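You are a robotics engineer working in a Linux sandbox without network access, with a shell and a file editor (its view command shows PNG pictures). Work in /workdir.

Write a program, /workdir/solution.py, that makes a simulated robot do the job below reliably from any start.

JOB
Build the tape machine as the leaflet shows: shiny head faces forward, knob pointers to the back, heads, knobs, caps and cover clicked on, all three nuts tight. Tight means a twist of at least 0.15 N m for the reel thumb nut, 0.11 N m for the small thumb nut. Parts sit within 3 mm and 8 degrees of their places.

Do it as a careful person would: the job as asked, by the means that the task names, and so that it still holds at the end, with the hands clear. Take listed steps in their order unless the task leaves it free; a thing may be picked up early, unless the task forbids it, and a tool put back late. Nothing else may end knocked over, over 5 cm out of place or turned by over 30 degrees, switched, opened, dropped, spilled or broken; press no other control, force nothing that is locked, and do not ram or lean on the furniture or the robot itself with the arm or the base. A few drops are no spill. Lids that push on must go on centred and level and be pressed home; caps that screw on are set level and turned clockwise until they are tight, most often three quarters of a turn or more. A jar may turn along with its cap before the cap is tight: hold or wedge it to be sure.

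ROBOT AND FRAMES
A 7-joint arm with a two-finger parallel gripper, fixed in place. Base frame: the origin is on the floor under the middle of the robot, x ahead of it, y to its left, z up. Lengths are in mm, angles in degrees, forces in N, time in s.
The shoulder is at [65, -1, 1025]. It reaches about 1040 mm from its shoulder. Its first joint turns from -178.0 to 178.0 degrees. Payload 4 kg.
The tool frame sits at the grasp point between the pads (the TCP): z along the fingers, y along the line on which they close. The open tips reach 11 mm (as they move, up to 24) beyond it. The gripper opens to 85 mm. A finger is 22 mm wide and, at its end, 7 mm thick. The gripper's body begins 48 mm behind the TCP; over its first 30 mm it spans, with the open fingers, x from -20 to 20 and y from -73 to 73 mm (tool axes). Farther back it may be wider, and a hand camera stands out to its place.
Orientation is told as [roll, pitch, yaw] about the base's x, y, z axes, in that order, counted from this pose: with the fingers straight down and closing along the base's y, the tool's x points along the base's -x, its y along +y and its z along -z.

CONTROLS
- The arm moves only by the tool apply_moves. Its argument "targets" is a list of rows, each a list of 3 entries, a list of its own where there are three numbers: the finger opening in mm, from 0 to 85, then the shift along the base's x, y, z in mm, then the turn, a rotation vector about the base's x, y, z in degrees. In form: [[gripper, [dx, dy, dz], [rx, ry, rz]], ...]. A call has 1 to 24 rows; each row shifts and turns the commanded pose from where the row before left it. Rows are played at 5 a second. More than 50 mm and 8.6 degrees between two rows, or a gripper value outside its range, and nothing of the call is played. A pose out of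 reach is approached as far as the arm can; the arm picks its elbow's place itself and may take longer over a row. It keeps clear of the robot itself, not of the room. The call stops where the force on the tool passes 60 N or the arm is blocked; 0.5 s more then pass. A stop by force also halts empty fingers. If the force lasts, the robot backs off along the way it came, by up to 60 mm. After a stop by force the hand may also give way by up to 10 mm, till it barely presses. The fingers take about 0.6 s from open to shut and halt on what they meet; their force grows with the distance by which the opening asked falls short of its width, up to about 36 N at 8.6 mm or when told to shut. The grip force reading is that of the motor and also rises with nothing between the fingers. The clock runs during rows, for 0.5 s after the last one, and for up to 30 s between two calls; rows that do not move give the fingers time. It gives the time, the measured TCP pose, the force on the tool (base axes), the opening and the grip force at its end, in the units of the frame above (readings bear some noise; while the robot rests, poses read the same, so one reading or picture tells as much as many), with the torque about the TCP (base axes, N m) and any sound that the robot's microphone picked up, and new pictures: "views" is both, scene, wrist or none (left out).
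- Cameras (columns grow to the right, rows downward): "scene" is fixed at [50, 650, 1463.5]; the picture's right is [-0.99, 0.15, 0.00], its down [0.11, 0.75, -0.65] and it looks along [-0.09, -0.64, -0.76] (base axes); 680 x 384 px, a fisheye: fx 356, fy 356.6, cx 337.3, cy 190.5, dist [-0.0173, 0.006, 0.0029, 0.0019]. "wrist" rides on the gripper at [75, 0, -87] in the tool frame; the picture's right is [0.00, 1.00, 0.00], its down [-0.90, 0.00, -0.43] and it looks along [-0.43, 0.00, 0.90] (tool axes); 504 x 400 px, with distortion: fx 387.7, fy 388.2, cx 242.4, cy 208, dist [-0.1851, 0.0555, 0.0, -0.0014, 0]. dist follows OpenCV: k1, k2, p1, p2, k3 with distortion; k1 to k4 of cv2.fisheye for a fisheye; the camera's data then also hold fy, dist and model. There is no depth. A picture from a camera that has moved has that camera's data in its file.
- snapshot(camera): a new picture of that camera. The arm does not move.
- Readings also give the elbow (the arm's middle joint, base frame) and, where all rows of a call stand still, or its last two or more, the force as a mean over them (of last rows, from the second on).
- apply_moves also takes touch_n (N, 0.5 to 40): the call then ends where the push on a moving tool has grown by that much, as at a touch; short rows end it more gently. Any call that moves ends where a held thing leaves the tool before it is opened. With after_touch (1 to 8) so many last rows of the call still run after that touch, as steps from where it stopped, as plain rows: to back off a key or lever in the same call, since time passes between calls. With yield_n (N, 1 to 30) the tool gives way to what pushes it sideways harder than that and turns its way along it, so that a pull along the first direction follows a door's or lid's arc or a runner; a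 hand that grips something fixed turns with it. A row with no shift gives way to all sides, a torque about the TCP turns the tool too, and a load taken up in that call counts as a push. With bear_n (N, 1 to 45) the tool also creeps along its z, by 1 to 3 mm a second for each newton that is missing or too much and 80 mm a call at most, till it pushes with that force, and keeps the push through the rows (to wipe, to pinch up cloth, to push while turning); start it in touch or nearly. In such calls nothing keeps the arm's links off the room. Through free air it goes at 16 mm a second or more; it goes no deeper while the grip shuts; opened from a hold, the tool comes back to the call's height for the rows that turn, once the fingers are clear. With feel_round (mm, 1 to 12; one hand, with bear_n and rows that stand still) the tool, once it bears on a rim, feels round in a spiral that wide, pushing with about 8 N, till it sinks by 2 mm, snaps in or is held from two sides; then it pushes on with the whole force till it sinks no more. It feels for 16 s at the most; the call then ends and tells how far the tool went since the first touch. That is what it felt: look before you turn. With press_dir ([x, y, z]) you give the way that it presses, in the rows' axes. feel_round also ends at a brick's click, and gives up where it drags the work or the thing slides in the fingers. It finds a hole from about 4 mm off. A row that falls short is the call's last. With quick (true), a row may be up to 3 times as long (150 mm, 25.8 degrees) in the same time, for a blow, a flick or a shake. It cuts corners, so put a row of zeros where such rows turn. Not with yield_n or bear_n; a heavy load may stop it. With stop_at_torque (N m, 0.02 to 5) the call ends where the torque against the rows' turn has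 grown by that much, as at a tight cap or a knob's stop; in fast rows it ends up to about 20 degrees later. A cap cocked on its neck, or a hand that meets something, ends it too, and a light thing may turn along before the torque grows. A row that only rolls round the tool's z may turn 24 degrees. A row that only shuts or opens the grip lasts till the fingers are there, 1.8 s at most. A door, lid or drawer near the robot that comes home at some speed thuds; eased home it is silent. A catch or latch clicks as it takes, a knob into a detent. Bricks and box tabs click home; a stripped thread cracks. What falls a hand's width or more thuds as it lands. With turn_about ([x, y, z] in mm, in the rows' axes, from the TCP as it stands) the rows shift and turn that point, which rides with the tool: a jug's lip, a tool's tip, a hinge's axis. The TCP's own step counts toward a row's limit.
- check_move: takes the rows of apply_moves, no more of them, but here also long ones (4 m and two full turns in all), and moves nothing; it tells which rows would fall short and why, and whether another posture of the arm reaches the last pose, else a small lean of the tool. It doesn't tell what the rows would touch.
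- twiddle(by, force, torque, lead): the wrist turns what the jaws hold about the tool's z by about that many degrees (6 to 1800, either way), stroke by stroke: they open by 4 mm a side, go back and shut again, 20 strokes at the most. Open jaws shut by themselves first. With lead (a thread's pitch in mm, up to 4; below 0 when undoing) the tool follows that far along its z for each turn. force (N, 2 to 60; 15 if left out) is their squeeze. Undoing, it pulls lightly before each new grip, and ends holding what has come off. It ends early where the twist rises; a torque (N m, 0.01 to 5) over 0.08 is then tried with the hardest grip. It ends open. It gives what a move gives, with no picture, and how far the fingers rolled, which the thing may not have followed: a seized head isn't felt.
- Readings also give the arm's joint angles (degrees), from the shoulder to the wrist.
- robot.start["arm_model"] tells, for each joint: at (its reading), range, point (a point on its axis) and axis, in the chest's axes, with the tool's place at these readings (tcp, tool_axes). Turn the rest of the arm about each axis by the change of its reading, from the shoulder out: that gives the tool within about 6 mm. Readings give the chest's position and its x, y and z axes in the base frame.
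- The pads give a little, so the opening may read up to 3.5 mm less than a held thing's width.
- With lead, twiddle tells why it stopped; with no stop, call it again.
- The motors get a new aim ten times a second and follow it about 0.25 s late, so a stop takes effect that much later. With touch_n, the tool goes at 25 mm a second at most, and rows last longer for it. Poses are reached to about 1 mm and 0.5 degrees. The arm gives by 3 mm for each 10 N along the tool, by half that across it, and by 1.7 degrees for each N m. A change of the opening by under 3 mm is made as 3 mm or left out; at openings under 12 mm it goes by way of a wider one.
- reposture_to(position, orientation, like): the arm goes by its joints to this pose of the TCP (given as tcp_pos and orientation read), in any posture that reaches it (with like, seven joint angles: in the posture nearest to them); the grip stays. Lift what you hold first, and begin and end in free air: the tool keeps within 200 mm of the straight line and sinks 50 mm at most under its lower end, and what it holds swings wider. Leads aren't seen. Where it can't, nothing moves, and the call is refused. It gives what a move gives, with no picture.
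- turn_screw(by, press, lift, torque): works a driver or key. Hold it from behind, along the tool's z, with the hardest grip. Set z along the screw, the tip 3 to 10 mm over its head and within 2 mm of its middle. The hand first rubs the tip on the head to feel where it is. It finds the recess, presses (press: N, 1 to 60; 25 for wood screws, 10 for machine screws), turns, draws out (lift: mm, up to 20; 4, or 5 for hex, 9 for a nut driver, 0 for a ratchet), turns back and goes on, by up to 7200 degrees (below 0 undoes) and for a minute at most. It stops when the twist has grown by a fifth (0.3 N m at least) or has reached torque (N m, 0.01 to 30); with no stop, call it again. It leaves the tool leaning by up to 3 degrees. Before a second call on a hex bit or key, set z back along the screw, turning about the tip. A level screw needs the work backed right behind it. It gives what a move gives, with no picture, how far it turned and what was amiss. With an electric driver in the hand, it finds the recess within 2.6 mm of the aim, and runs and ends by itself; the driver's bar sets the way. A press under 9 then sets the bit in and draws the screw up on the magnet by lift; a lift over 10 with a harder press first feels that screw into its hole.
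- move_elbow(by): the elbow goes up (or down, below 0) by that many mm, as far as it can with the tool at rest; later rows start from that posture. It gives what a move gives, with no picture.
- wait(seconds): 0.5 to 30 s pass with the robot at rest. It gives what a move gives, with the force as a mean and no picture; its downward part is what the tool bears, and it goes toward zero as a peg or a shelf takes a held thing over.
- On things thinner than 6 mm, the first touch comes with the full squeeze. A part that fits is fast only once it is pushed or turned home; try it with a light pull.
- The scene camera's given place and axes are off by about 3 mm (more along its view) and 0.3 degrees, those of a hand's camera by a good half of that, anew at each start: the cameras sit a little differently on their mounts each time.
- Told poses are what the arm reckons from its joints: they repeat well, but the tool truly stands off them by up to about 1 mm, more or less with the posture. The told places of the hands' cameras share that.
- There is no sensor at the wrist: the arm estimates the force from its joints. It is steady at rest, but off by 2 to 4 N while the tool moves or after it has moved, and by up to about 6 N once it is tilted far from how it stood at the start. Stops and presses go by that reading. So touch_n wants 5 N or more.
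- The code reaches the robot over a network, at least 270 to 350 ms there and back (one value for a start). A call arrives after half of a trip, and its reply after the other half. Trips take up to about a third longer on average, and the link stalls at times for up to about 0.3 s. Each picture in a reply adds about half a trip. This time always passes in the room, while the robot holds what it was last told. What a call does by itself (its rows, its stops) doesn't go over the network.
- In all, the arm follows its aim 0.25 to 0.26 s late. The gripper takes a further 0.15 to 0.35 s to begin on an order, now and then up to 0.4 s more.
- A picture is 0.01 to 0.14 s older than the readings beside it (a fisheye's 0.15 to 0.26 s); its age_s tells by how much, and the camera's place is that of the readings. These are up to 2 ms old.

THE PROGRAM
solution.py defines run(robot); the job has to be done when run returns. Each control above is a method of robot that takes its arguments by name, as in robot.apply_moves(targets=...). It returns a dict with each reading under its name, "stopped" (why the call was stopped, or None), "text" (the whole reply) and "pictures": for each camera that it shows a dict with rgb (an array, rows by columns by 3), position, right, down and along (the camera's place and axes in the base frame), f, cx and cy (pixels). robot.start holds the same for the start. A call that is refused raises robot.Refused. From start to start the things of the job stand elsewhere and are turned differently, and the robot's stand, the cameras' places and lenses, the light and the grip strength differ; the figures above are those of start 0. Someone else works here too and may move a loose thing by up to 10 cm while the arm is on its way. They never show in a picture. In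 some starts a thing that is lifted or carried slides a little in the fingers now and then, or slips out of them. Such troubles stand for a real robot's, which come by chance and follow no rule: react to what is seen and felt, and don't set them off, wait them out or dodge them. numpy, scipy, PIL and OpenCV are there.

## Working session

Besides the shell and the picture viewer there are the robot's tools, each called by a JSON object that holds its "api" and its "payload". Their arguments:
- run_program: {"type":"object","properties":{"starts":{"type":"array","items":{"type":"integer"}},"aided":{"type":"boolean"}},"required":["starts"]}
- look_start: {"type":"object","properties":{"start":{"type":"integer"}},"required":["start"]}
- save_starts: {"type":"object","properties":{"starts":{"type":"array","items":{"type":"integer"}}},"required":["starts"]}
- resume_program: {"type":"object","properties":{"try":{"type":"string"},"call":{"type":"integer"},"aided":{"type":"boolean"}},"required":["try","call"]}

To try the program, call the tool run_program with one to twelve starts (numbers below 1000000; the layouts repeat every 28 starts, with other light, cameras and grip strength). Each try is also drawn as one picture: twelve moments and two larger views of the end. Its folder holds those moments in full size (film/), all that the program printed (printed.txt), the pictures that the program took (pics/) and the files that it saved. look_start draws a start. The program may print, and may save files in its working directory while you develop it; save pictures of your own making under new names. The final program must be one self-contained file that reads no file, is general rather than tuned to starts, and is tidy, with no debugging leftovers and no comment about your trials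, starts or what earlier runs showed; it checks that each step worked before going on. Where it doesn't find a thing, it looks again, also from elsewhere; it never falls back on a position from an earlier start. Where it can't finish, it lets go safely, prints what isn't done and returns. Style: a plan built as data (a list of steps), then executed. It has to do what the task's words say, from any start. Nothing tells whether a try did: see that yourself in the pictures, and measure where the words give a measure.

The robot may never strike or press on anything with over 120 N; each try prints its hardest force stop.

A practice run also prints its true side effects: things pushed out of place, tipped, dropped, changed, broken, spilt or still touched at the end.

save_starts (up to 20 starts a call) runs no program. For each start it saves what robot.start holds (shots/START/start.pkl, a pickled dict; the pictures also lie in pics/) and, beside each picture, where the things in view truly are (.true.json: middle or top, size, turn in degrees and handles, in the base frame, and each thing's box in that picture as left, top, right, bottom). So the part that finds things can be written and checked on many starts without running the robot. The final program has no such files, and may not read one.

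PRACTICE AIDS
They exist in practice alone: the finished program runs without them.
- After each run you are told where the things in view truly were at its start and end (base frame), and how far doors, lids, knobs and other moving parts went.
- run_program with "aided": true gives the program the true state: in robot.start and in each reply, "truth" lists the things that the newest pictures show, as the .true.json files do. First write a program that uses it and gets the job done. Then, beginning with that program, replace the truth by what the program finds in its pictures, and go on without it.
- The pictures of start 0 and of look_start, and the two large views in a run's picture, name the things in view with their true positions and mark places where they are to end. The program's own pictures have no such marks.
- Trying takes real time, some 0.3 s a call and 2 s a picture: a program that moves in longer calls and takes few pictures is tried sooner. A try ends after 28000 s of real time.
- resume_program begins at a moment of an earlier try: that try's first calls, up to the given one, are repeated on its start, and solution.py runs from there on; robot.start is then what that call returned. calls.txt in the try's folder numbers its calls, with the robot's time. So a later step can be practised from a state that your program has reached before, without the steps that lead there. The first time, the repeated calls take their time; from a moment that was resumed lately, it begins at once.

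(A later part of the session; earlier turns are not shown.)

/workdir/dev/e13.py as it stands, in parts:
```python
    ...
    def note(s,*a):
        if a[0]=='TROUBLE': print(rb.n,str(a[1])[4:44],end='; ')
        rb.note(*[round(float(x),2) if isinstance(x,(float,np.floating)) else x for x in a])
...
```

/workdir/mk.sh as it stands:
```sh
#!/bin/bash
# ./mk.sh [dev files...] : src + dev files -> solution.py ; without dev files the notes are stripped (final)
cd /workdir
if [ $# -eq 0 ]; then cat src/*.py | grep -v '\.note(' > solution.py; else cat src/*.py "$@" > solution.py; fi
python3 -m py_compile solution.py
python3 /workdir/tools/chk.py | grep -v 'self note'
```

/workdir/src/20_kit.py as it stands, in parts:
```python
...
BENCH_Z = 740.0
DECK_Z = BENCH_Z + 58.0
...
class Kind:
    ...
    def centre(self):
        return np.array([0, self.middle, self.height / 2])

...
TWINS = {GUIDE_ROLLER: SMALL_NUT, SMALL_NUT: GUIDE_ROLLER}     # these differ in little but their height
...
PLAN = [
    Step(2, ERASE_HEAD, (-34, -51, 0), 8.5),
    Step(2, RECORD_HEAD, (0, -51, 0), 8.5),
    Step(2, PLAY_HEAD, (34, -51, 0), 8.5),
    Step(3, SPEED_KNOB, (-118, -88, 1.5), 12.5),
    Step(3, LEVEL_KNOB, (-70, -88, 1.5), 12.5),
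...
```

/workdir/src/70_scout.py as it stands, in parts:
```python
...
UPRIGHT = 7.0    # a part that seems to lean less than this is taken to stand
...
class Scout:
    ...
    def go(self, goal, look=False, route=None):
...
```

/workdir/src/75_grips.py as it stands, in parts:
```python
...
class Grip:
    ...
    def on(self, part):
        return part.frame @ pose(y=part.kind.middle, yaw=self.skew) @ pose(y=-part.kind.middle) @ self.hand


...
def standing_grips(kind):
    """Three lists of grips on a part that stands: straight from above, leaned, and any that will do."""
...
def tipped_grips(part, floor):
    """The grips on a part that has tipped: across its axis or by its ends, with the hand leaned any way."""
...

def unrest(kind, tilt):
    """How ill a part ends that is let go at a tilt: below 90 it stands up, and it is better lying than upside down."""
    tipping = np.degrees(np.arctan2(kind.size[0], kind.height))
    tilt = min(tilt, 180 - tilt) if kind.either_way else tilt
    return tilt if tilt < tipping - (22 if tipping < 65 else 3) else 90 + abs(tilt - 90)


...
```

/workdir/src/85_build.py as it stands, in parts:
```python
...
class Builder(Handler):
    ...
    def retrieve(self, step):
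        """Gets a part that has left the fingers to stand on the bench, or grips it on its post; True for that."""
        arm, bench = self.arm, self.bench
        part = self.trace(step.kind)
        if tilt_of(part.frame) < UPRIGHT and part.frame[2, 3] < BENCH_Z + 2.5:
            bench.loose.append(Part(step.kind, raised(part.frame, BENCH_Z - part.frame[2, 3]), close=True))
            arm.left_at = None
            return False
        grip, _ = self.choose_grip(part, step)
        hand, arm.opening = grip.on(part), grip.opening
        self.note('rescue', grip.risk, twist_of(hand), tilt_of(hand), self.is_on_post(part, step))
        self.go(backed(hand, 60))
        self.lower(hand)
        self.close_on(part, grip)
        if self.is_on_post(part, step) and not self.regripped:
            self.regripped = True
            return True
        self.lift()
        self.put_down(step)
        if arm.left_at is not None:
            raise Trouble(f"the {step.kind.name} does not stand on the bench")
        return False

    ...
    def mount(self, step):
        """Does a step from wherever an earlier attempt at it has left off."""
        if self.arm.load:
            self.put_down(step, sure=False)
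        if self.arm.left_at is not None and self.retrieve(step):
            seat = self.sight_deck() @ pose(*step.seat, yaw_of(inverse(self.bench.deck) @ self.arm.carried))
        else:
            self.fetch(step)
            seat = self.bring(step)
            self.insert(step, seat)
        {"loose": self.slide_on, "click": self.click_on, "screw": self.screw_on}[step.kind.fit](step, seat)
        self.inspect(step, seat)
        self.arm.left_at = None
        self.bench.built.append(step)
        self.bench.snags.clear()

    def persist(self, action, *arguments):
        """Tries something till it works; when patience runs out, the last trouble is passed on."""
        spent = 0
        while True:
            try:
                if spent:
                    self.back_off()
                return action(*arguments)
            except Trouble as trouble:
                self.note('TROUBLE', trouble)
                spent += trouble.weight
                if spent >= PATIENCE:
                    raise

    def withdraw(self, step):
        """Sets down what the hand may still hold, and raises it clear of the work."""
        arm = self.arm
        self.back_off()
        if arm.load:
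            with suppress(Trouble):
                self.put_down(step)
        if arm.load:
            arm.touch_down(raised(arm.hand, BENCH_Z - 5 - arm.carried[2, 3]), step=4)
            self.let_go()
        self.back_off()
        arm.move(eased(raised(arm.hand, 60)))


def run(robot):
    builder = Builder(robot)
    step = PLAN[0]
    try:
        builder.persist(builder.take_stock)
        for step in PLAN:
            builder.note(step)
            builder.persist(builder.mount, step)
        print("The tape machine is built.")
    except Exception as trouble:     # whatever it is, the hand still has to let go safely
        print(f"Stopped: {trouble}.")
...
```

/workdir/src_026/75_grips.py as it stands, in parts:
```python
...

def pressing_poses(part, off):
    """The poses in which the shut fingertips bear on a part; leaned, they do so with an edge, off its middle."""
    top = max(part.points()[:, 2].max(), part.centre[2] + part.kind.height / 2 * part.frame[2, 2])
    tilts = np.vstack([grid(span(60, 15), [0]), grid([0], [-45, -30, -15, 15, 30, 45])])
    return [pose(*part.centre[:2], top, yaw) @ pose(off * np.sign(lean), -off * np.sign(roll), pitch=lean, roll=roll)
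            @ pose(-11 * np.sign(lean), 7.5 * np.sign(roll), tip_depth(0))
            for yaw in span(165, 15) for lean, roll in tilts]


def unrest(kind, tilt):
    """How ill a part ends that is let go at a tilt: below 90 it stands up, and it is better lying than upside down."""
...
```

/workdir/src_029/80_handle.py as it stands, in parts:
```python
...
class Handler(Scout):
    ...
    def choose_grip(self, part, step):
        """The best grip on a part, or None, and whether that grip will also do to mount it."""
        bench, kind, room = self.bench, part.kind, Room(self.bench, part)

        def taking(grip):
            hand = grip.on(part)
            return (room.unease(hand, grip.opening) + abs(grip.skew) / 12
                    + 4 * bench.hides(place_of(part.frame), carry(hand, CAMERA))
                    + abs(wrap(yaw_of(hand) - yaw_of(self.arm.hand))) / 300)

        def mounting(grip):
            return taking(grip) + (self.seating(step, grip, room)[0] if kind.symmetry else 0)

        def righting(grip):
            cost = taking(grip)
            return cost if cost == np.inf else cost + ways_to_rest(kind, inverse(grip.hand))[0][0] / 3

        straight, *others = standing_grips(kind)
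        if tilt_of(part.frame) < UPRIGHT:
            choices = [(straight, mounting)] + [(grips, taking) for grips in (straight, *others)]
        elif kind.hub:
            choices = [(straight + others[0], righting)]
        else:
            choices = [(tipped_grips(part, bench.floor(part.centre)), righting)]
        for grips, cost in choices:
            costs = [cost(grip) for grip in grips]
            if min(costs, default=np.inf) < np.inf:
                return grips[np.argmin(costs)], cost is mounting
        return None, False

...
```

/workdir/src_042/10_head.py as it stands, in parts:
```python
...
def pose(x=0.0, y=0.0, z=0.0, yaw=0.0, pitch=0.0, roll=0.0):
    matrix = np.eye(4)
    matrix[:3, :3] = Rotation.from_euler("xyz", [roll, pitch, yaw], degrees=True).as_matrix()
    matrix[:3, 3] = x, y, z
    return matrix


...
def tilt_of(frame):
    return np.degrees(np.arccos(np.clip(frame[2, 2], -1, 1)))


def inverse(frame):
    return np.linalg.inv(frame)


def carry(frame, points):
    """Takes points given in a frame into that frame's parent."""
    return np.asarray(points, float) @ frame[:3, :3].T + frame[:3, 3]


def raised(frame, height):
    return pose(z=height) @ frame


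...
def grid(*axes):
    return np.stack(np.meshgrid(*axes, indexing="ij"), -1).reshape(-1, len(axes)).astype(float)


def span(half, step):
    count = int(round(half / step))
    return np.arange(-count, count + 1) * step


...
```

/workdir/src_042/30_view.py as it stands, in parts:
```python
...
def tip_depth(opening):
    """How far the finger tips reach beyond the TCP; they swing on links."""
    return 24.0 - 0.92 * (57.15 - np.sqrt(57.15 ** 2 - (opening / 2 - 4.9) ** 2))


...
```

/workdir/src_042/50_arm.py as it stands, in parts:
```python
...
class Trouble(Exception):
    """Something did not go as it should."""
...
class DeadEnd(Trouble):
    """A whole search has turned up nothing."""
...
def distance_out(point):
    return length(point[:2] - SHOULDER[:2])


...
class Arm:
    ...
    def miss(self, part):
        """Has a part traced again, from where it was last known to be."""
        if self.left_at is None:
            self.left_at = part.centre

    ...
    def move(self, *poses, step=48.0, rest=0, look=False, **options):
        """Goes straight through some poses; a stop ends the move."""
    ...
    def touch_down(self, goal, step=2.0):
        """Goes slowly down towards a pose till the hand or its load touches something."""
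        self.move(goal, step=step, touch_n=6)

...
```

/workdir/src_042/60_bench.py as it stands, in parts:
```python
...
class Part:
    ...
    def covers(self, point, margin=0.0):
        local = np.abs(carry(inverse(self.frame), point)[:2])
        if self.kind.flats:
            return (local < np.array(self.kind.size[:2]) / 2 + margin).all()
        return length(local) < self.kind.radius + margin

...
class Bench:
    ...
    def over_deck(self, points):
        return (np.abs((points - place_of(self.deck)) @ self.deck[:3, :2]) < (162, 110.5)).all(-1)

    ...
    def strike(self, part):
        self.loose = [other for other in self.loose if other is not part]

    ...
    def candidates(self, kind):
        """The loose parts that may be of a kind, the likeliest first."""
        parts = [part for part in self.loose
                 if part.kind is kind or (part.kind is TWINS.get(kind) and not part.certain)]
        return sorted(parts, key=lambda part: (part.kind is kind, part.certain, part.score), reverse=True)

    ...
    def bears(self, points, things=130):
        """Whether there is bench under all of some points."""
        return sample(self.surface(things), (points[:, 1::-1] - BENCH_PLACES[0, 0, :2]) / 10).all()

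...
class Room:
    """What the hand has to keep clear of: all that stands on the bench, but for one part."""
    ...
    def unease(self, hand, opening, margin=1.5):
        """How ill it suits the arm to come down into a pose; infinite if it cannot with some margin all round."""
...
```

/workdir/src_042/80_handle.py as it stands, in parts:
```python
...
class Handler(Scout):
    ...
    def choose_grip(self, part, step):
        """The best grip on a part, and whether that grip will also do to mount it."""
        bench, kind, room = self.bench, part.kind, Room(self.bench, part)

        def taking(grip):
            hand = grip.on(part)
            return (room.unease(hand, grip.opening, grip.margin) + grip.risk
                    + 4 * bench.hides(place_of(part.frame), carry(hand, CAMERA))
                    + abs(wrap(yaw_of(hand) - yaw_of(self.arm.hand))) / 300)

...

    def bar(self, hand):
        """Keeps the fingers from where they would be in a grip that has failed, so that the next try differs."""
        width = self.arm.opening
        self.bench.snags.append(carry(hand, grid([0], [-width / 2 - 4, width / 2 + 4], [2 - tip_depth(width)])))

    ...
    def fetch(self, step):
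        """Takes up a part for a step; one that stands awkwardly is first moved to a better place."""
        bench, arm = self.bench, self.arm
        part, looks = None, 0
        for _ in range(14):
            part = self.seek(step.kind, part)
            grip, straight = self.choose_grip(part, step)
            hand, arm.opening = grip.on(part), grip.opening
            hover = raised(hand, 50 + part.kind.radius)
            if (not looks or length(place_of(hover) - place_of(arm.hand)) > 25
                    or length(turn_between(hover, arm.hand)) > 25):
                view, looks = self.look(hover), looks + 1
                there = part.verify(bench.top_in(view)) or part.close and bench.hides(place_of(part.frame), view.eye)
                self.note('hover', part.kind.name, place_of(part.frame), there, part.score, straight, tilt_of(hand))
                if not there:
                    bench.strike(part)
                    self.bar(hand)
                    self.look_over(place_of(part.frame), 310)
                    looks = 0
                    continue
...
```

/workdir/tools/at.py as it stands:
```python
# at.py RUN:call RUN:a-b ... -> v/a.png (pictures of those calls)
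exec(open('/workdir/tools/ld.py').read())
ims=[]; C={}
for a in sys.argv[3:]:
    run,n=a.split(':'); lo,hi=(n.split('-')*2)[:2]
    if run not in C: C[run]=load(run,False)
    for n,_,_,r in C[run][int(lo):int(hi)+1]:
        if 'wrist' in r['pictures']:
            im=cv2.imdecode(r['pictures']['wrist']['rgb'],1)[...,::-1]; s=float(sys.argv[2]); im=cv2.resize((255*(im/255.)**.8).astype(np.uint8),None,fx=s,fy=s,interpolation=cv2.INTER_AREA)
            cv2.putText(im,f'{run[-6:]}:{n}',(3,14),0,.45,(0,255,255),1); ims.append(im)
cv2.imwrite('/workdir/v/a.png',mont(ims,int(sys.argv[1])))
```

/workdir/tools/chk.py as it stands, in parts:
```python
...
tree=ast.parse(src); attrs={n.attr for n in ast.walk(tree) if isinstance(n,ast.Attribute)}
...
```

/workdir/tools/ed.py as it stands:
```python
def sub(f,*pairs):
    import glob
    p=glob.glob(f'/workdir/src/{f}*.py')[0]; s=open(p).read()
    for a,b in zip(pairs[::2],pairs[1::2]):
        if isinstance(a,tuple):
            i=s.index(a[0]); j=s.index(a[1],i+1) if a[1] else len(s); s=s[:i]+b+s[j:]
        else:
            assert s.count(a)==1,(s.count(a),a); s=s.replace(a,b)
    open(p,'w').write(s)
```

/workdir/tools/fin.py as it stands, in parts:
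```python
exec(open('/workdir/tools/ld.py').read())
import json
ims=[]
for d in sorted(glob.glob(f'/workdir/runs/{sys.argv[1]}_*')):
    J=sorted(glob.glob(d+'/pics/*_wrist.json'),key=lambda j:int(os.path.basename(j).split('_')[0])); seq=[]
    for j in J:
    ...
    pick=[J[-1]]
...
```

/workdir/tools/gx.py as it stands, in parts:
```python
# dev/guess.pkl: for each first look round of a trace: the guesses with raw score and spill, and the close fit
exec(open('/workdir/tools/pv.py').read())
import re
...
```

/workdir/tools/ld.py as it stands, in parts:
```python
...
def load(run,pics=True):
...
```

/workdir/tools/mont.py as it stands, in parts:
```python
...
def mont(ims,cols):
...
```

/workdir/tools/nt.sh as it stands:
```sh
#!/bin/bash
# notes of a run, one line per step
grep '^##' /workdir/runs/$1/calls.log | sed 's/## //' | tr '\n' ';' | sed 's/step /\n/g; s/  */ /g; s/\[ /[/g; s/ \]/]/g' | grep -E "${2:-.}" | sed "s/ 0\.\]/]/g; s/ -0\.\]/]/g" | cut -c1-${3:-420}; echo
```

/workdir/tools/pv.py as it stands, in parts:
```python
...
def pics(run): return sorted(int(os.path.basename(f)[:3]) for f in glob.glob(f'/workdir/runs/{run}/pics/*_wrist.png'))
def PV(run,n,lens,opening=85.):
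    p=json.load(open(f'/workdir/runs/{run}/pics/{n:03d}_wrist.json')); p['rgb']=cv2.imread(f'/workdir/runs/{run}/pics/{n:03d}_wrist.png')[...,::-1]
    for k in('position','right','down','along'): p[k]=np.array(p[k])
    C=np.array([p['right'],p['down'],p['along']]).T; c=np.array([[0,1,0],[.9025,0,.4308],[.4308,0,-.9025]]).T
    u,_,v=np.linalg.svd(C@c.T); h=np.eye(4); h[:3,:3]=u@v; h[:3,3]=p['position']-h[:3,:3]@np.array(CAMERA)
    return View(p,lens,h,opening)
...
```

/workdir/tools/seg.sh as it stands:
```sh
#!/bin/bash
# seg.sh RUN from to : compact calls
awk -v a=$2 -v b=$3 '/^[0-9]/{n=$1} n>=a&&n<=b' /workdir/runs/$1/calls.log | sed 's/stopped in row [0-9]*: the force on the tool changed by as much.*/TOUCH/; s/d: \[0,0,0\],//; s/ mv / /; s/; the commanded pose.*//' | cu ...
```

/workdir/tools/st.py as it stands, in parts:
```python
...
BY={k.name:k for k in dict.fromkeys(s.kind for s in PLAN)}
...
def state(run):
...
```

```bash
cd /workdir
cat > /tmp/e.py <<'EOF'
exec(open('/workdir/tools/ed.py').read())
sub('75',
'''def unrest(kind, tilt):''',
'''def pressing_poses(part, off):
    """The poses in which the shut fingertips bear on a part; leaned, they do so with an edge, off its middle."""
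    tilts = np.vstack([grid(span(60, 15), [0]), grid([0], [-45, -30, -15, 15, 30, 45])])
    return [pose(*part.centre[:2], part.points()[:, 2].max(), yaw)
            @ pose(off * np.sign(lean), -off * np.sign(roll), pitch=lean, roll=roll)
            @ pose(-11 * np.sign(lean), 7.5 * np.sign(roll), tip_depth(0))
            for yaw in range(0, 360, 15) for lean, roll in tilts]


def unrest(kind, tilt):''')
sub('80',
'''        """The best grip on a part, and whether that grip will also do to mount it."""''',
'''        """The best grip on a part, or None, and whether that grip will also do to mount it."""''',
('''        bench.snags.clear()
        bench.strike(part)''','''    def bar('''),
'''        bench.snags.clear()
        return None, False

    def choose_drag(self, part):
        """Where the shut fingertips can bear on a part, and a way that takes it to where it can be gripped."""
        bench, kind, room = self.bench, part.kind, Room(self.bench, part)
        others, floor = KDTree(room.points), bench.floor(part.centre)
        if tilt_of(part.frame) < UPRIGHT or kind.hub:
            grips = sum(standing_grips(kind)[:2], [])[::1 if kind.flats else 7]
        else:
            grips = tipped_grips(part, floor)
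        hands = [(room.unease(hand, 0) + off, hand) for off in (0, 3, 6) for hand in pressing_poses(part, off)]
        hands = [hand for cost, hand in sorted(hands, key=lambda each: each[0]) if cost < np.inf]
        least = min(8, others.query(part.points())[0].min() - 2)
        for way in sorted(grid(span(160, 20), span(160, 20), [0]) @ bench.deck[:3, :3].T, key=length)[1:]:
            stages = [pose(*way * share) for share in (0.25, 0.5, 0.75, 1)]
            points = np.vstack([carry(stage, part.points()) for stage in stages])
            borne = bench.over_deck(points).all() if floor == DECK_Z else bench.bears(points)
            moved = Part(kind, stages[-1] @ part.frame)
            if (borne and others.query(points)[0].min() >= least
                    and any(room.unease(grip.on(moved), grip.opening + 8) < 5 for grip in grips)):
                for hand in hands:
                    if all(room.unease(stage @ hand, 0) < np.inf for stage in stages):
                        return hand, way
        raise DeadEnd(f"there is no room to grip the {kind.name}")

    def drag(self, part):
        """Draws a part out of a place where it cannot be gripped; it then has to be traced again."""
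        arm = self.arm
        hand, way = self.choose_drag(part)
        arm.opening = 0.0
        self.go(raised(hand, 60))
        arm.move(raised(hand, 30), raised(hand, 10))
        arm.touch_down(raised(hand, -5))
        self.note('drag', part.centre, way, tilt_of(hand), arm.hand[2, 3] - hand[2, 3], bool(arm.reply["stopped"]))
        if arm.reply["stopped"] and arm.hand[2, 3] < hand[2, 3] + 4:
            arm.move(pose(*way) @ arm.hand, step=5, bear_n=8, press_dir=[0, 0, -1])
            arm.left_at = part.centre + way
        arm.move(raised(arm.hand, 45))

''',
'''            grip, straight = self.choose_grip(part, step)
''','''            grip, straight = self.choose_grip(part, step)
            if not grip:
                bench.strike(part)
                arm.miss(part)
                raise Trouble(f"there is no room to grip the {step.kind.name}")
''')
sub('85',
('''        if tilt_of(part.frame) < UPRIGHT and part.frame[2, 3] < BENCH_Z + 2.5:''','''        hand, arm.opening = grip.on(part)'''),
'''        stands = tilt_of(part.frame) < UPRIGHT and part.frame[2, 3] < BENCH_Z + 2.5
        if stands:
            part = Part(step.kind, raised(part.frame, BENCH_Z - part.frame[2, 3]), close=True)
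        grip, _ = self.choose_grip(part, step)
        if not grip:
            self.drag(part)
            raise Trouble(f"there is no room to grip the {step.kind.name}")
        if stands:
            bench.loose.append(part)
            arm.left_at = None
            return False
''')
EOF
python3 /tmp/e.py; ./mk.sh; cat > tools/lay.py <<'EOF'
# every layout: which parts need more than a straight grip, and how many grips are feasible
exec(open('/workdir/tools/st.py').read().split("def draw")[0])
from multiprocessing import Pool
cv2.setNumThreads(0)
def latest():
    o={}
    for f in sorted(glob.glob('/workdir/runs/*/state.pkl')):
        r=f.split('/')[3]; s=pickle.load(open(f,'rb'))
        if all(sum(n==k.name for n,_,_ in s['loose'])>=k.count for k in BY.values() if k not in TWINS): o[int(r.split('start')[1])%28]=r
    return o
def one(a):
    L,r=a; S=state(r); S.note=lambda *a:None; B=S.bench; B.bare=np.uint8(B.bare); o=[]
    for st in PLAN:
        c=B.candidates(st.kind)
        if not c: o.append('missing '+st.kind.name); B.built.append(st); continue
        p=c[0]; p.kind=st.kind; g,ok=S.choose_grip(p,st); room=Room(B,p)
        if not g:
            try: h,w=S.choose_drag(p); o.append(f'DRAG {p.kind.name} {w.round()} tilt{tilt_of(h):.0f} un{room.unease(h,0):.0f}')
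            except Trouble: o.append(f'NONE {p.kind.name}')
        elif not ok:
            G=standing_grips(p.kind); n=[sum(room.unease(x.on(p),x.opening,2.5)<np.inf for x in y) for y in G[:2]]
            if sum(n)<3: n.append(sum(room.unease(x.on(p),x.opening,2.5)<np.inf for x in G[2]))
            if sum(n)<8: o.append(f'{"ROUGH " if g.margin<1 else ""}{p.kind.name} r{distance_out(p.centre):.0f} tilt{tilt_of(g.hand):.0f} {[int(x) for x in n]}')
        B.strike(p); B.built.append(st)
    return L,r,o
if __name__=='__main__':
    with Pool(2) as P:
        for x in P.imap(one,sorted(latest().items())): print(*x,flush=True)
EOF
time python3 tools/lay.py
```

```text
0 028_start504056 []
1 027_start616001 ['head cover r773 tilt12 [0, 5]', 'reel platter r783 tilt18 [0, 3]']
2 024_start504030 []
3 028_start616059 ['playback head r376 tilt18 [0, 4]', 'reel thumb nut r710 tilt6 [0, 5]']
4 029_start616004 ['playback head r384 tilt0 [1, 6]']
5 037_start7033 ['rubber pinch roller r217 tilt36 [0, 4]']
6 037_start504090 []
7 029_start616035 ['playback head r285 tilt12 [0, 0, 5]']
8 035_start504064 ['erase head r353 tilt0 [1, 3]']
9 037_start504093 ['erase head r793 tilt18 [0, 5]']
10 037_start616094 ['erase head r754 tilt12 [0, 6]']
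11 017_start2811 ['DRAG head cover [-20. 100.   0.] tilt15 un-8']
12 035_start616068 ['playback head r576 tilt24 [0, 4]']
13 037_start504097 []
14 026_start504042 []
15 035_start616071 ['level knob r225 tilt6 [0, 3]']
16 029_start616044 ['head cover r811 tilt36 [0, 5]']
17 037_start504101 ['playback head r438 tilt12 [0, 3]', 'reel thumb nut r713 tilt6 [0, 6]']
18 035_start616074 ['erase head r740 tilt6 [0, 4]', 'record head r396 tilt0 [0, 3]', 'playback head r712 tilt6 [0, 5]']
19 028_start616047 ['reel thumb nut r241 tilt6 [0, 6]']
20 037_start504104 []
21 035_start616077 []
22 028_start616050 ['record head r381 tilt12 [0, 3]']
23 020_start2851 []
24 035_start616080 []
25 028_start504053 []
26 026_start616026 ['erase head r358 tilt18 [0, 4]']
27 024_start504027 ['head cover r826 tilt36 [0, 5]']
real	0m52.977s
user	1m40.912s
sys	0m0.090s
```

```bash
cd /workdir; ./mk.sh dev/rec.py dev/e12.py
```

```text
NO ATTR A __dict__ 2159
```

{"api": "run_program", "payload": {"starts": [7039,2839], "aided": true}}

```text
start 7039: the program ran to its end; ended at 1548 s after 433 calls; force stops 0; side effects: none; picture: runs/043_start7039/film.png
truly, at the start (base frame, mm): tape machine chassis middle [455.0, -30.0, 792.0], turned -90.0 degrees; reel platter middle [638.0, 191.0, 745.0], turned -128.0 degrees; full reel middle [566.0, 332.0, 752.0], turned -139.0 degrees; guide roller middle [435.0, 177.0, 749.0], turned 79.0 degrees; reel platter middle [404.0, -312.0, 745.0], turned -148.0 degrees; empty reel middle [469.0, -453.0, 752.0], turned 145.0 degrees; rubber pinch roller middle [302.0, -418.0, 749.0], turned 64.0 degrees; reel thumb nut middle [311.0, 319.0, 747.0], turned -145.0 degrees; roller cap middle [618.0, 107.0, 746.0], turned -68.0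 degrees; speed knob middle [468.0, 317.0, 749.0], turned 89.0 degrees; reel thumb nut middle [657.0, -3.0, 747.0], turned -36.0 degrees; level knob middle [674.0, -87.0, 749.0], turned 107.0 degrees; erase head middle [385.0, 187.0, 750.0], turned 147.0 degrees; playback head middle [617.0, 57.0, 750.0], turned -21.0 degrees; head cover middle [303.0, 28.0, 745.0], turned -99.0 degrees
truly, at the end (base frame, mm): tape machine chassis middle [455.0, -30.0, 792.0], turned -90.0 degrees; full reel middle [500.0, 45.0, 822.0], turned -175.0 degrees; guide roller middle [420.0, -148.0, 809.0], turned -81.0 degrees; reel platter middle [500.0, -105.0, 805.0], turned -178.0 degrees; empty reel middle [501.0, -105.0, 822.0], turned 145.0 degrees; guide roller middle [420.0, 88.0, 809.0], turned 24.0 degrees; rubber pinch roller middle [374.0, -124.0, 809.0], turned 144.0 degrees; reel thumb nut middle [500.0, 45.0, 841.0], turned 150.0 degrees; roller cap middle [420.0, 88.0, 825.0], turned -68.0 degrees; speed knob middle [367.0, 88.0, 809.0], turned -89.0 degrees; reel thumb nut middle [500.0, -105.0, 841.0], turned -51.0 degrees; roller cap middle [420.0, -148.0, 825.0], turned 54.0 degrees; level knob middle [367.0, 40.0, 809.0], turned -90.0 degrees; record head middle [402.0, -30.0, 808.0], turned -90.0 degrees; playback head middle [402.0, -64.0, 808.0], turned -90.0 degrees; small thumb nut middle [374.0, -124.0, 825.0], turned -14.0 degrees
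11 267 e is no room to grip the head cover; 11 284 e is no room to grip the head cover; The tape machine is built.
cpu 116 calls 433

start 2839: the program ran to its end; ended at 1692 s after 476 calls; force stops 0; side effects: none; picture: runs/043_start2839/film.png
truly, at the start (base frame, mm): tape machine chassis middle [455.0, -30.0, 792.0], turned -90.0 degrees; reel platter middle [638.0, 191.0, 745.0], turned -128.0 degrees; full reel middle [567.0, 332.0, 752.0], turned -139.0 degrees; guide roller middle [435.0, 177.0, 749.0], turned 79.0 degrees; reel platter middle [404.0, -312.0, 745.0], turned -148.0 degrees; empty reel middle [469.0, -454.0, 752.0], turned 145.0 degrees; guide roller middle [272.0, -295.0, 749.0], turned -26.0 degrees; rubber pinch roller middle [302.0, -418.0, 749.0], turned 64.0 degrees; reel thumb nut middle [311.0, 319.0, 747.0], turned -145.0 degrees; speed knob middle [468.0, 317.0, 749.0], turned 89.0 degrees; reel thumb nut middle [657.0, -3.0, 747.0], turned -36.0 degrees; roller cap middle [559.0, -321.0, 746.0], turned 113.0 degrees; level knob middle [674.0, -87.0, 749.0], turned 107.0 degrees; erase head middle [385.0, 187.0, 750.0], turned 147.0 degrees; record head middle [508.0, -257.0, 750.0], turned -136.0 degrees; playback head middle [617.0, 57.0, 750.0], turned -21.0 degrees
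truly, at the end (base frame, mm): tape machine chassis middle [455.0, -30.0, 792.0], turned -90.0 degrees; full reel middle [500.0, 46.0, 822.0], turned -169.0 degrees; guide roller middle [420.0, -148.0, 809.0], turned -82.0 degrees; reel platter middle [500.0, -104.0, 805.0], turned -177.0 degrees; empty reel middle [500.0, -105.0, 822.0], turned 124.0 degrees; guide roller middle [420.0, 87.0, 809.0], turned 24.0 degrees; rubber pinch roller middle [374.0, -124.0, 809.0], turned 144.0 degrees; reel thumb nut middle [500.0, 45.0, 841.0], turned 149.0 degrees; roller cap middle [420.0, 88.0, 825.0], turned -69.0 degrees; speed knob middle [367.0, 88.0, 809.0], turned -88.0 degrees; reel thumb nut middle [500.0, -105.0, 841.0], turned -73.0 degrees; roller cap middle [420.0, -148.0, 825.0], turned 53.0 degrees; level knob middle [367.0, 40.0, 809.0], turned -91.0 degrees; playback head middle [402.0, -64.0, 808.0], turned -89.0 degrees; small thumb nut middle [374.0, -124.0, 825.0], turned -7.0 degrees; head cover middle [403.0, -30.0, 828.0], turned 90.0 degrees
0 38 erase head has shifted in the fingers; 11 292 e is no room to grip the head cover; 11 307 e is no room to grip the head cover; 16 419 part slipped out of the fingers; The tape machine is built.
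cpu 151 calls 476
```

```bash
cd /workdir; for r in 043_start7039 043_start2839; do tools/nt.sh $r "cover" 1800; done; tools/seg.sh 043_start7039 277 286; python3 tools/at.py 7 .42 043_start7039:266-325
```

```text
6, head cover;TROUBLE there is no room to grip the head cover;guesses [([303.0, 28.0, 746.0], np.float64(1.69))];examined [303.7 28.1 746.] 1.24 1.44;drag [303.7 28.1 745.] [-20.08 99.98] 15.0 0.06 True;TROUBLE there is no room to grip the head cover;guesses [([283.0, 128.0, 746.0], np.float64(1.66))];examined [283.36 128.05 746.21] 2.1 1.38 TRUE [-1.4 -1.1 -1.2] 0;hover head cover [283.06 126.28 740.] True 0.19 False 42.0;low head cover [0.26 -0.73] 0.57;closed 28.1 28;put down [396.03 439.99 767.] 239.04 42.0 0.0;hover head cover [398.99 432.17 740.] True 0.68 True 0.0;low head cover [0.24 0.15] 0.78;closed 28.1 28;gauge [0.11 0.02] 0.14 0.79;gauge [-0.71 0.44] 0.01 0.7;deck [-0.11 0.19] 82 0.68;at [-0.34 -0.26 1.14] 0.1;in grip True [0.04 -0.1 -0.06];touch 1.13;press 1.13 True;result [-0.05 0.2] 0.19 0.77;

6, head cover;TROUBLE there is no room to grip the head cover;guesses [([303.0, 29.0, 746.0], np.float64(1.76))];examined [302.97 28.66 745.77] 0.95 1.61;drag [302.97 28.66 745.] [-19.79 100.04] 15.0 0.76 True;TROUBLE there is no room to grip the head cover;guesses [([285.0, 129.0, 746.0], np.float64(1.69))];examined [285.06 128.81 745.9] 3.03 1.57 TRUE [-0.1 -0.8 -0.9] 0;hover head cover [284.57 127.26 740.] True 0.28 False 42.0;low head cover [-0.07 -0.97] 0.6;closed 28.1 28;put down [396.58 438.61 766.48] 239.17 42.0 0.0;hover head cover [400.55 431.25 740.] True 0.72 True 0.0;low head cover [0.07 -0.22] 0.82;closed 28.1 28;gauge [-0.02 0.33] 0.09 0.82;gauge [-0.35 0.23] 0.06 0.6;deck [-0.01 0.02] 83 0.72;at [-0.37 -0.27 1.13] 0.1;in grip True [0.57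 -0.29 0.03];touch 1.72;press 1.62 True;result [0.08 0.21] 0.08 0.72;

277 t797.8 {d: [45.5,-21.1,-0.2],g: 85.0,n: 14} -> [339.8,46.1,863.0] [0.1,-8.3,-152.8] F[0.7,-0.5,1.8] w85.1 ff0.0 PIC 
278 t801.6 {d: [-12.4,-51.2,0.4],g: 85.0,n: 14} -> [327.1,-5.7,863.4] [-0.1,-7.9,127.4] F[0.2,1.0,0.4] w85.1 ff0.1 PIC 
279 t805.4 {d: [-49.6,0.8,-0.0],g: 85.0,n: 14} -> [277.5,-4.1,863.4] [3.7,-5.6,51.9] F[0.0,0.4,2.2] w85.1 ff0.0 PIC 
## examined [303.7  28.1 746. ] 1.24 1.44
280 t834.7 {d: [25.3,30.5,-28.5],g: 0.0,n: 20} -> [302.3,26.3,834.4] [15.0,0.3,-180.0] F[0.3,-0.4,1.7] w0.0 ff31.2 
281 t835.9 {d: [0.5,0.1,-49.5],g: 0.0,n: 2} -> [303.1,25.6,784.7] [14.9,-0.2,179.9] F[0.7,-1.0,1.4] w0.0 ff31.3 
282 t838.4 {touch_n: 6,d: [-0.3,0.8,-14.8],g: 0.0,n: 8} -> [303.2,27.0,775.0] [14.8,-0.1,180.0] F[-0.8,-0.6,2.1] w0.0 ff30.9 TOUCH
## drag [303.7  28.1 745. ] [-20.08  99.98   0.  ] 15.0 0.06 True
283 t843.5 {bear_n: 8,press_dir: [0,0,-1],d: [-20.1,100.0,0.0],g: 0.0,n: 21} -> [282.7,127.1,775.1] [15.1,0.1,179.9] F[1.2,-2.0,7.0] w0.0 ff30.9 
284 t844.5 {d: [0.0,0.0,45.0],g: 0.0,n: 1} -> [281.9,127.6,817.8] [14.9,0.2,180.0] F[0.1,-0.1,0.9] w0.0 ff31.1 
## TROUBLE there is no room to grip the head cover
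285 t846.1 {d: [0.0,10.3,38.7],g: 0.0,n: 4} -> [281.9,138.6,856.5] [14.9,0.1,-180.0] F[0.9,-1.2,1.8] w0.0 ff30.4 
286 t847.2 {d: [-0.0,0.0,38.5],g: 0.0,n: 1} -> [282.1,138.3,896.1] [14.8,0.2,-180.0] F[-0.2,-0.4,1.4] w0.0 ff30.9 
```

View /workdir/v/a.png

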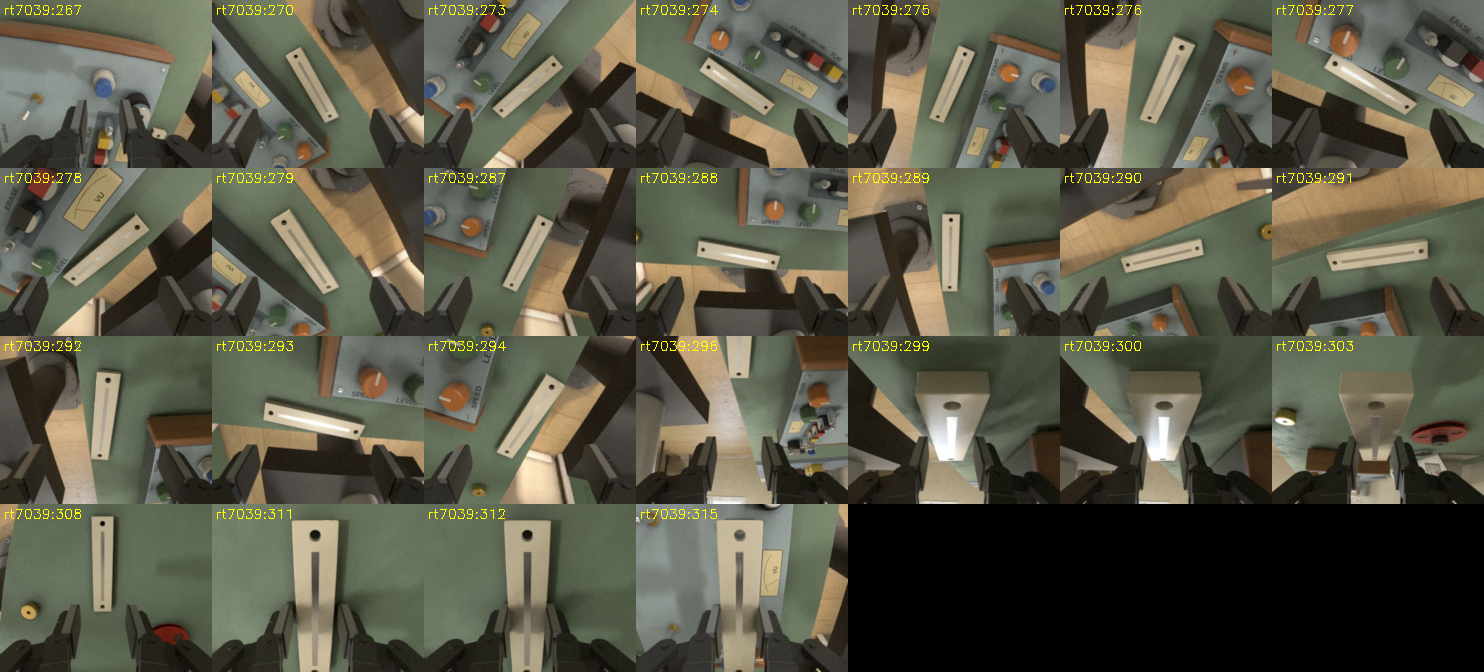

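```bash
cd /workdir; ./mk.sh; cat > tools/mc4.py <<'EOF'
exec(open('/workdir/tools/lay.py').read().split("def one")[0])
import collections,time
LAY=sorted(latest().items())
def one(seed):
    rng=np.random.default_rng(seed); L,r=LAY[rng.integers(28)]; S=state(r); S.note=lambda *a:None; B=S.bench; B.bare=np.uint8(B.bare)
    i=rng.integers(18) if rng.random()<.7 else 11
    for st in PLAN[:i]:
        for p in B.candidates(st.kind)[:1]: B.strike(p)
        B.built.append(st)
    st=PLAN[i]; c=B.candidates(st.kind)
    if not c: return 'skip',''
    p=c[0]; p.kind=st.kind; f=p.frame; room=Room(B,p); tree=KDTree(room.points[:,:2])
    for _ in range(200):
        a=rng.uniform(0,6.283); d=rng.uniform(30,100); p.frame=pose(d*np.cos(a),d*np.sin(a))@f@pose(yaw=rng.uniform(-30,30)); P=p.points()
        if not B.over_deck(P).any() and B.bears(P) and tree.query(P[:,:2])[0].min()>8 and not any(o.covers(p.centre) for o in B.loose if o is not p): break
    else: return 'skip',''
    g,ok=S.choose_grip(p,st); info=f'{seed} L{L} {p.kind.name} r{distance_out(p.centre):.0f} deck{carry(inverse(B.deck),p.centre)[:2].round()} gap{tree.query(P[:,:2])[0].min():.0f}'
    if g: return ('straight' if ok else 'rough' if g.margin<1 else 'leaned'),info
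    t=time.time()
    try: h,w=S.choose_drag(p); return 'drag',info+f' {w.round()} tilt{tilt_of(h):.0f} {time.time()-t:.0f}s'
    except Trouble: return 'none',info+f' {time.time()-t:.0f}s'
res=collections.Counter()
with Pool(2) as P:
    for k,info in P.imap_unordered(one,range(int(sys.argv[1]))):
        res[k]+=1
        if k in('drag','none'): print(k,info,flush=True)
print(res)
EOF
time timeout 560 python3 tools/mc4.py 600
```

```text
drag 126 L8 head cover r762 deck[-450.   94.] gap167 [-14. -42.   0.] tilt15 1s
drag 158 L11 head cover r249 deck[  28. -153.] gap18 [   0. -140.    0.] tilt15 1s
Counter({'straight': 437, 'leaned': 159, 'drag': 2, 'rough': 2})
real	0m45.591s
user	1m29.530s
sys	0m0.182s
```

```bash
cd /workdir; cat > /tmp/e.py <<'EOF'
exec(open('/workdir/tools/ed.py').read())
sub('80',
'''        bench.snags.clear()
        return None, False
''','''        if bench.snags:
            bench.snags.clear()
            return self.choose_grip(part, step)
        return None, False
''')
EOF
python3 /tmp/e.py; ./mk.sh; awk 'length>120' solution.py; grep -n 'note(\|pickle\|open(\|truth' solution.py; wc -l solution.py; rm -rf src_044; cp -r src src_044; cp solution.py solution_044.py; diff solution_042.py solution.py; python3 tools/fin.py 042
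```

```text
2074 solution.py
1625a1626,1634
> def pressing_poses(part, off):
>     """The poses in which the shut fingertips bear on a part; leaned, they do so with an edge, off its middle."""
>     tilts = np.vstack([grid(span(60, 15), [0]), grid([0], [-45, -30, -15, 15, 30, 45])])
>     return [pose(*part.centre[:2], part.points()[:, 2].max(), yaw)
>             @ pose(off * np.sign(lean), -off * np.sign(roll), pitch=lean, roll=roll)
>             @ pose(-11 * np.sign(lean), 7.5 * np.sign(roll), tip_depth(0))
>             for yaw in range(0, 360, 15) for lean, roll in tilts]
> 
> 
1660c1669
<         """The best grip on a part, and whether that grip will also do to mount it."""
---
>         """The best grip on a part, or None, and whether that grip will also do to mount it."""
1687,1689c1696,1721
<         bench.snags.clear()
<         bench.strike(part)
<         self.arm.miss(part)
---
>         if bench.snags:
>             bench.snags.clear()
>             return self.choose_grip(part, step)
>         return None, False
> 
>     def choose_drag(self, part):
>         """Where the shut fingertips can bear on a part, and a way that takes it to where it can be gripped."""
>         bench, kind, room = self.bench, part.kind, Room(self.bench, part)
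>         others, floor = KDTree(room.points), bench.floor(part.centre)
>         if tilt_of(part.frame) < UPRIGHT or kind.hub:
>             grips = sum(standing_grips(kind)[:2], [])[::1 if kind.flats else 7]
>         else:
>             grips = tipped_grips(part, floor)
>         hands = [(room.unease(hand, 0) + off, hand) for off in (0, 3, 6) for hand in pressing_poses(part, off)]
>         hands = [hand for cost, hand in sorted(hands, key=lambda each: each[0]) if cost < np.inf]
>         least = min(8, others.query(part.points())[0].min() - 2)
>         for way in sorted(grid(span(160, 20), span(160, 20), [0]) @ bench.deck[:3, :3].T, key=length)[1:]:
>             stages = [pose(*way * share) for share in (0.25, 0.5, 0.75, 1)]
>             points = np.vstack([carry(stage, part.points()) for stage in stages])
>             borne = bench.over_deck(points).all() if floor == DECK_Z else bench.bears(points)
>             moved = Part(kind, stages[-1] @ part.frame)
>             if (borne and others.query(points)[0].min() >= least
>                     and any(room.unease(grip.on(moved), grip.opening + 8) < 5 for grip in grips)):
>                 for hand in hands:
>                     if all(room.unease(stage @ hand, 0) < np.inf for stage in stages):
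>                         return hand, way
1691a1724,1736
>     def drag(self, part):
>         """Draws a part out of a place where it cannot be gripped; it then has to be traced again."""
>         arm = self.arm
>         hand, way = self.choose_drag(part)
>         arm.opening = 0.0
>         self.go(raised(hand, 60))
>         arm.move(raised(hand, 30), raised(hand, 10))
>         arm.touch_down(raised(hand, -5))
>         if arm.reply["stopped"] and arm.hand[2, 3] < hand[2, 3] + 4:
>             arm.move(pose(*way) @ arm.hand, step=5, bear_n=8, press_dir=[0, 0, -1])
>             arm.left_at = part.centre + way
>         arm.move(raised(arm.hand, 45))
> 
1808a1854,1857
>             if not grip:
>                 bench.strike(part)
>                 arm.miss(part)
>                 raise Trouble(f"there is no room to grip the {step.kind.name}")
1855,1856c1904,1912
<         if tilt_of(part.frame) < UPRIGHT and part.frame[2, 3] < BENCH_Z + 2.5:
<             bench.loose.append(Part(step.kind, raised(part.frame, BENCH_Z - part.frame[2, 3]), close=True))
---
>         stands = tilt_of(part.frame) < UPRIGHT and part.frame[2, 3] < BENCH_Z + 2.5
>         if stands:
>             part = Part(step.kind, raised(part.frame, BENCH_Z - part.frame[2, 3]), close=True)
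>         grip, _ = self.choose_grip(part, step)
>         if not grip:
>             self.drag(part)
>             raise Trouble(f"there is no room to grip the {step.kind.name}")
>         if stands:
>             bench.loose.append(part)
1859d1914
<         grip, _ = self.choose_grip(part, step)
7034 201 high/odd views: [(331, 5, 1013), (332, 5, 1012), (333, 5, 1012), (334, 5, 1012), (335, -8, 902), (336, -8, 903), (338, -8, 903), (350, 5, 1014), (351, 5, 1012), (352, 5, 1013), (353, 5, 1012), (355, -8, 902), (356, -7, 905), (357, -8, 902), (358, -8, 903), (371, 5, 1012), (372, 5, 1012), (373, 5, 1013), (374, 5, 1013), (375, -8, 903), (376, -7, 904), (377, -8, 903), (378, -8, 902), (389, 5, 1012), (390, 5, 1012), (391, 5, 1014), (392, 5, 1012), (393, -8, 909), (394, -8, 908), (395, -8, 909), (396, -8, 908), (411, 5, 1013), (412, 5, 1013), (413, 5, 1012), (414, 5, 1012), (415, -8, 903), (416, -8, 902), (417, -8, 903), (418, -8, 903), (482, 5, 1012), (483, 5, 1012), (484, 5, 1012), (485, 5, 1012), (486, -8, 929), (487, -8, 928), (488, -8, 928), (489, -8, 929), (499, 5, 1013), (501, 5, 1012), (502, 5, 1013), (503, 5, 1013), (504, -8, 929), (505, -8, 928), (506, -8, 929), (507, -8, 929), (556, 5, 1012), (557, 5, 1012), (558, 5, 1012), (559, 5, 1014), (560, -8, 894), (561, -8, 893), (563, -8, 893)]
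7035 158 high/odd views: [(297, 5, 1070), (298, 5, 1070), (300, 5, 1071), (301, 5, 1070), (302, -8, 947), (303, -8, 945), (304, -8, 946), (305, -8, 946), (321, 5, 1013), (322, 5, 1012), (323, 5, 1013), (324, 5, 1013), (325, -8, 888), (326, -8, 887), (327, -8, 888), (329, -8, 888)]
7036 119 high/odd views: []
7037 194 high/odd views: [(74, 12, 1043), (202, 5, 1013), (203, 5, 1013), (204, 5, 1013), (206, 5, 1012), (207, -8, 894), (208, -8, 894), (209, -8, 893), (210, -8, 893), (253, 5, 1070), (254, 5, 1071), (255, 5, 1071), (256, 5, 1070), (257, -8, 937), (259, -8, 937), (260, -8, 937), (261, -8, 896), (345, 5, 1012), (346, 5, 1013), (347, 5, 1014), (348, 5, 1013), (349, -8, 890), (351, -8, 890), (352, -8, 890), (367, 5, 1012), (368, 5, 1012), (369, 5, 1012), (370, 5, 1013), (371, -8, 888), (372, -8, 888), (373, -8, 888), (375, -8, 888), (564, 5, 1014), (565, 5, 1012), (566, 5, 1013), (567, 5, 1012), (568, -8, 893), (569, -8, 894), (570, -8, 894), (571, -8, 894)]
7038 119 high/odd views: []
7039 119 high/odd views: [(27, -10, 1026), (309, 5, 1013), (313, 5, 1013), (314, 5, 1013), (315, 5, 1013), (316, -8, 940), (317, -8, 940), (318, -8, 940), (323, 5, 1013), (324, 5, 1012), (325, 5, 1013), (326, 5, 1014), (328, -8, 939), (329, -8, 940), (330, -8, 940), (334, 5, 1013), (335, 5, 1012), (336, 5, 1013), (337, 5, 1013), (338, -7, 942), (339, -8, 941), (340, -8, 940), (341, -8, 941), (347, 5, 1014), (348, 5, 1012), (349, 5, 1013), (350, 5, 1012), (352, -8, 941), (353, -8, 940), (354, -8, 940), (358, 5, 1013), (359, 5, 1013), (360, 5, 1013), (361, 5, 1013), (362, -8, 940), (363, -8, 938), (364, -8, 940)]
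7040 125 high/odd views: []
7041 116 high/odd views: []
7042 125 high/odd views: [(337, 5, 1012), (338, 5, 1012), (339, 5, 1012), (340, 5, 1013), (341, -8, 903), (342, -8, 904), (343, -8, 904), (344, -8, 904)]
7043 125 high/odd views: []
7044 133 high/odd views: []
7045 166 high/odd views: [(113, 5, 1012), (115, 5, 1013), (116, 5, 1012), (117, 5, 1012), (118, -8, 893), (120, -8, 892), (121, -8, 893), (122, -8, 892), (229, 5, 1071), (230, 5, 1070), (232, 5, 1070), (233, 5, 1070), (234, -7, 953), (235, -9, 951), (236, -8, 952), (237, -8, 952)]
```

View /workdir/v/a.png

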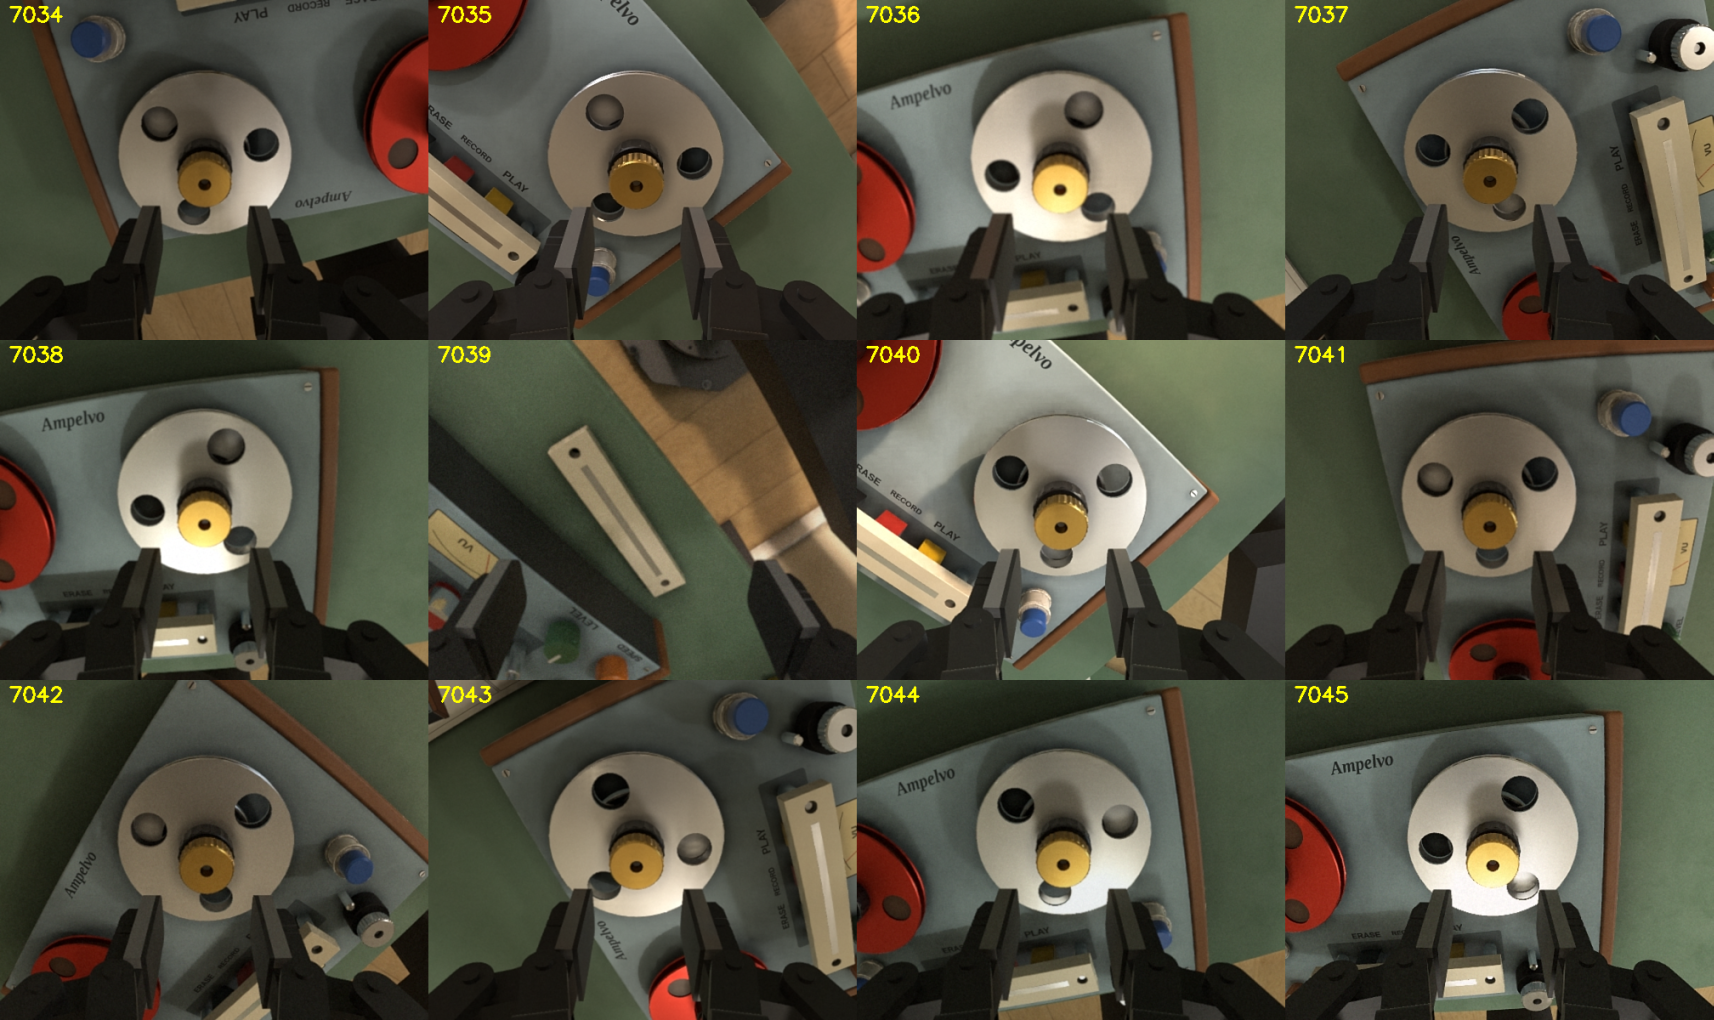

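```bash
cd /workdir; python3 - <<'EOF'
exec(open('/workdir/tools/pv.py').read())
run='042_start7034'; P=pics(run)
sel=[p for p in P if 322<p<428 and p not in(332,333,334,336,351,352,353,356,358,372,373,374,376,378,390,391,392,394,396,412,413,414,416,418)]
ims=[]
for n in sel:
    im=cv2.imread(f'/workdir/runs/{run}/pics/{n:03d}_wrist.png'); im=cv2.resize((255*(im/255.)**.8).astype(np.uint8),None,fx=.42,fy=.42,interpolation=cv2.INTER_AREA); h=PV(run,n,np.zeros(10)).hand
    cv2.putText(im,f'{n} t{tilt_of(h):.0f} z{h[2,3]:.0f}',(3,14),0,.45,(0,255,255),1); ims.append(im)
cv2.imwrite('/workdir/v/a.png',mont(ims,7))
EOF
```

```text
(no output)
```

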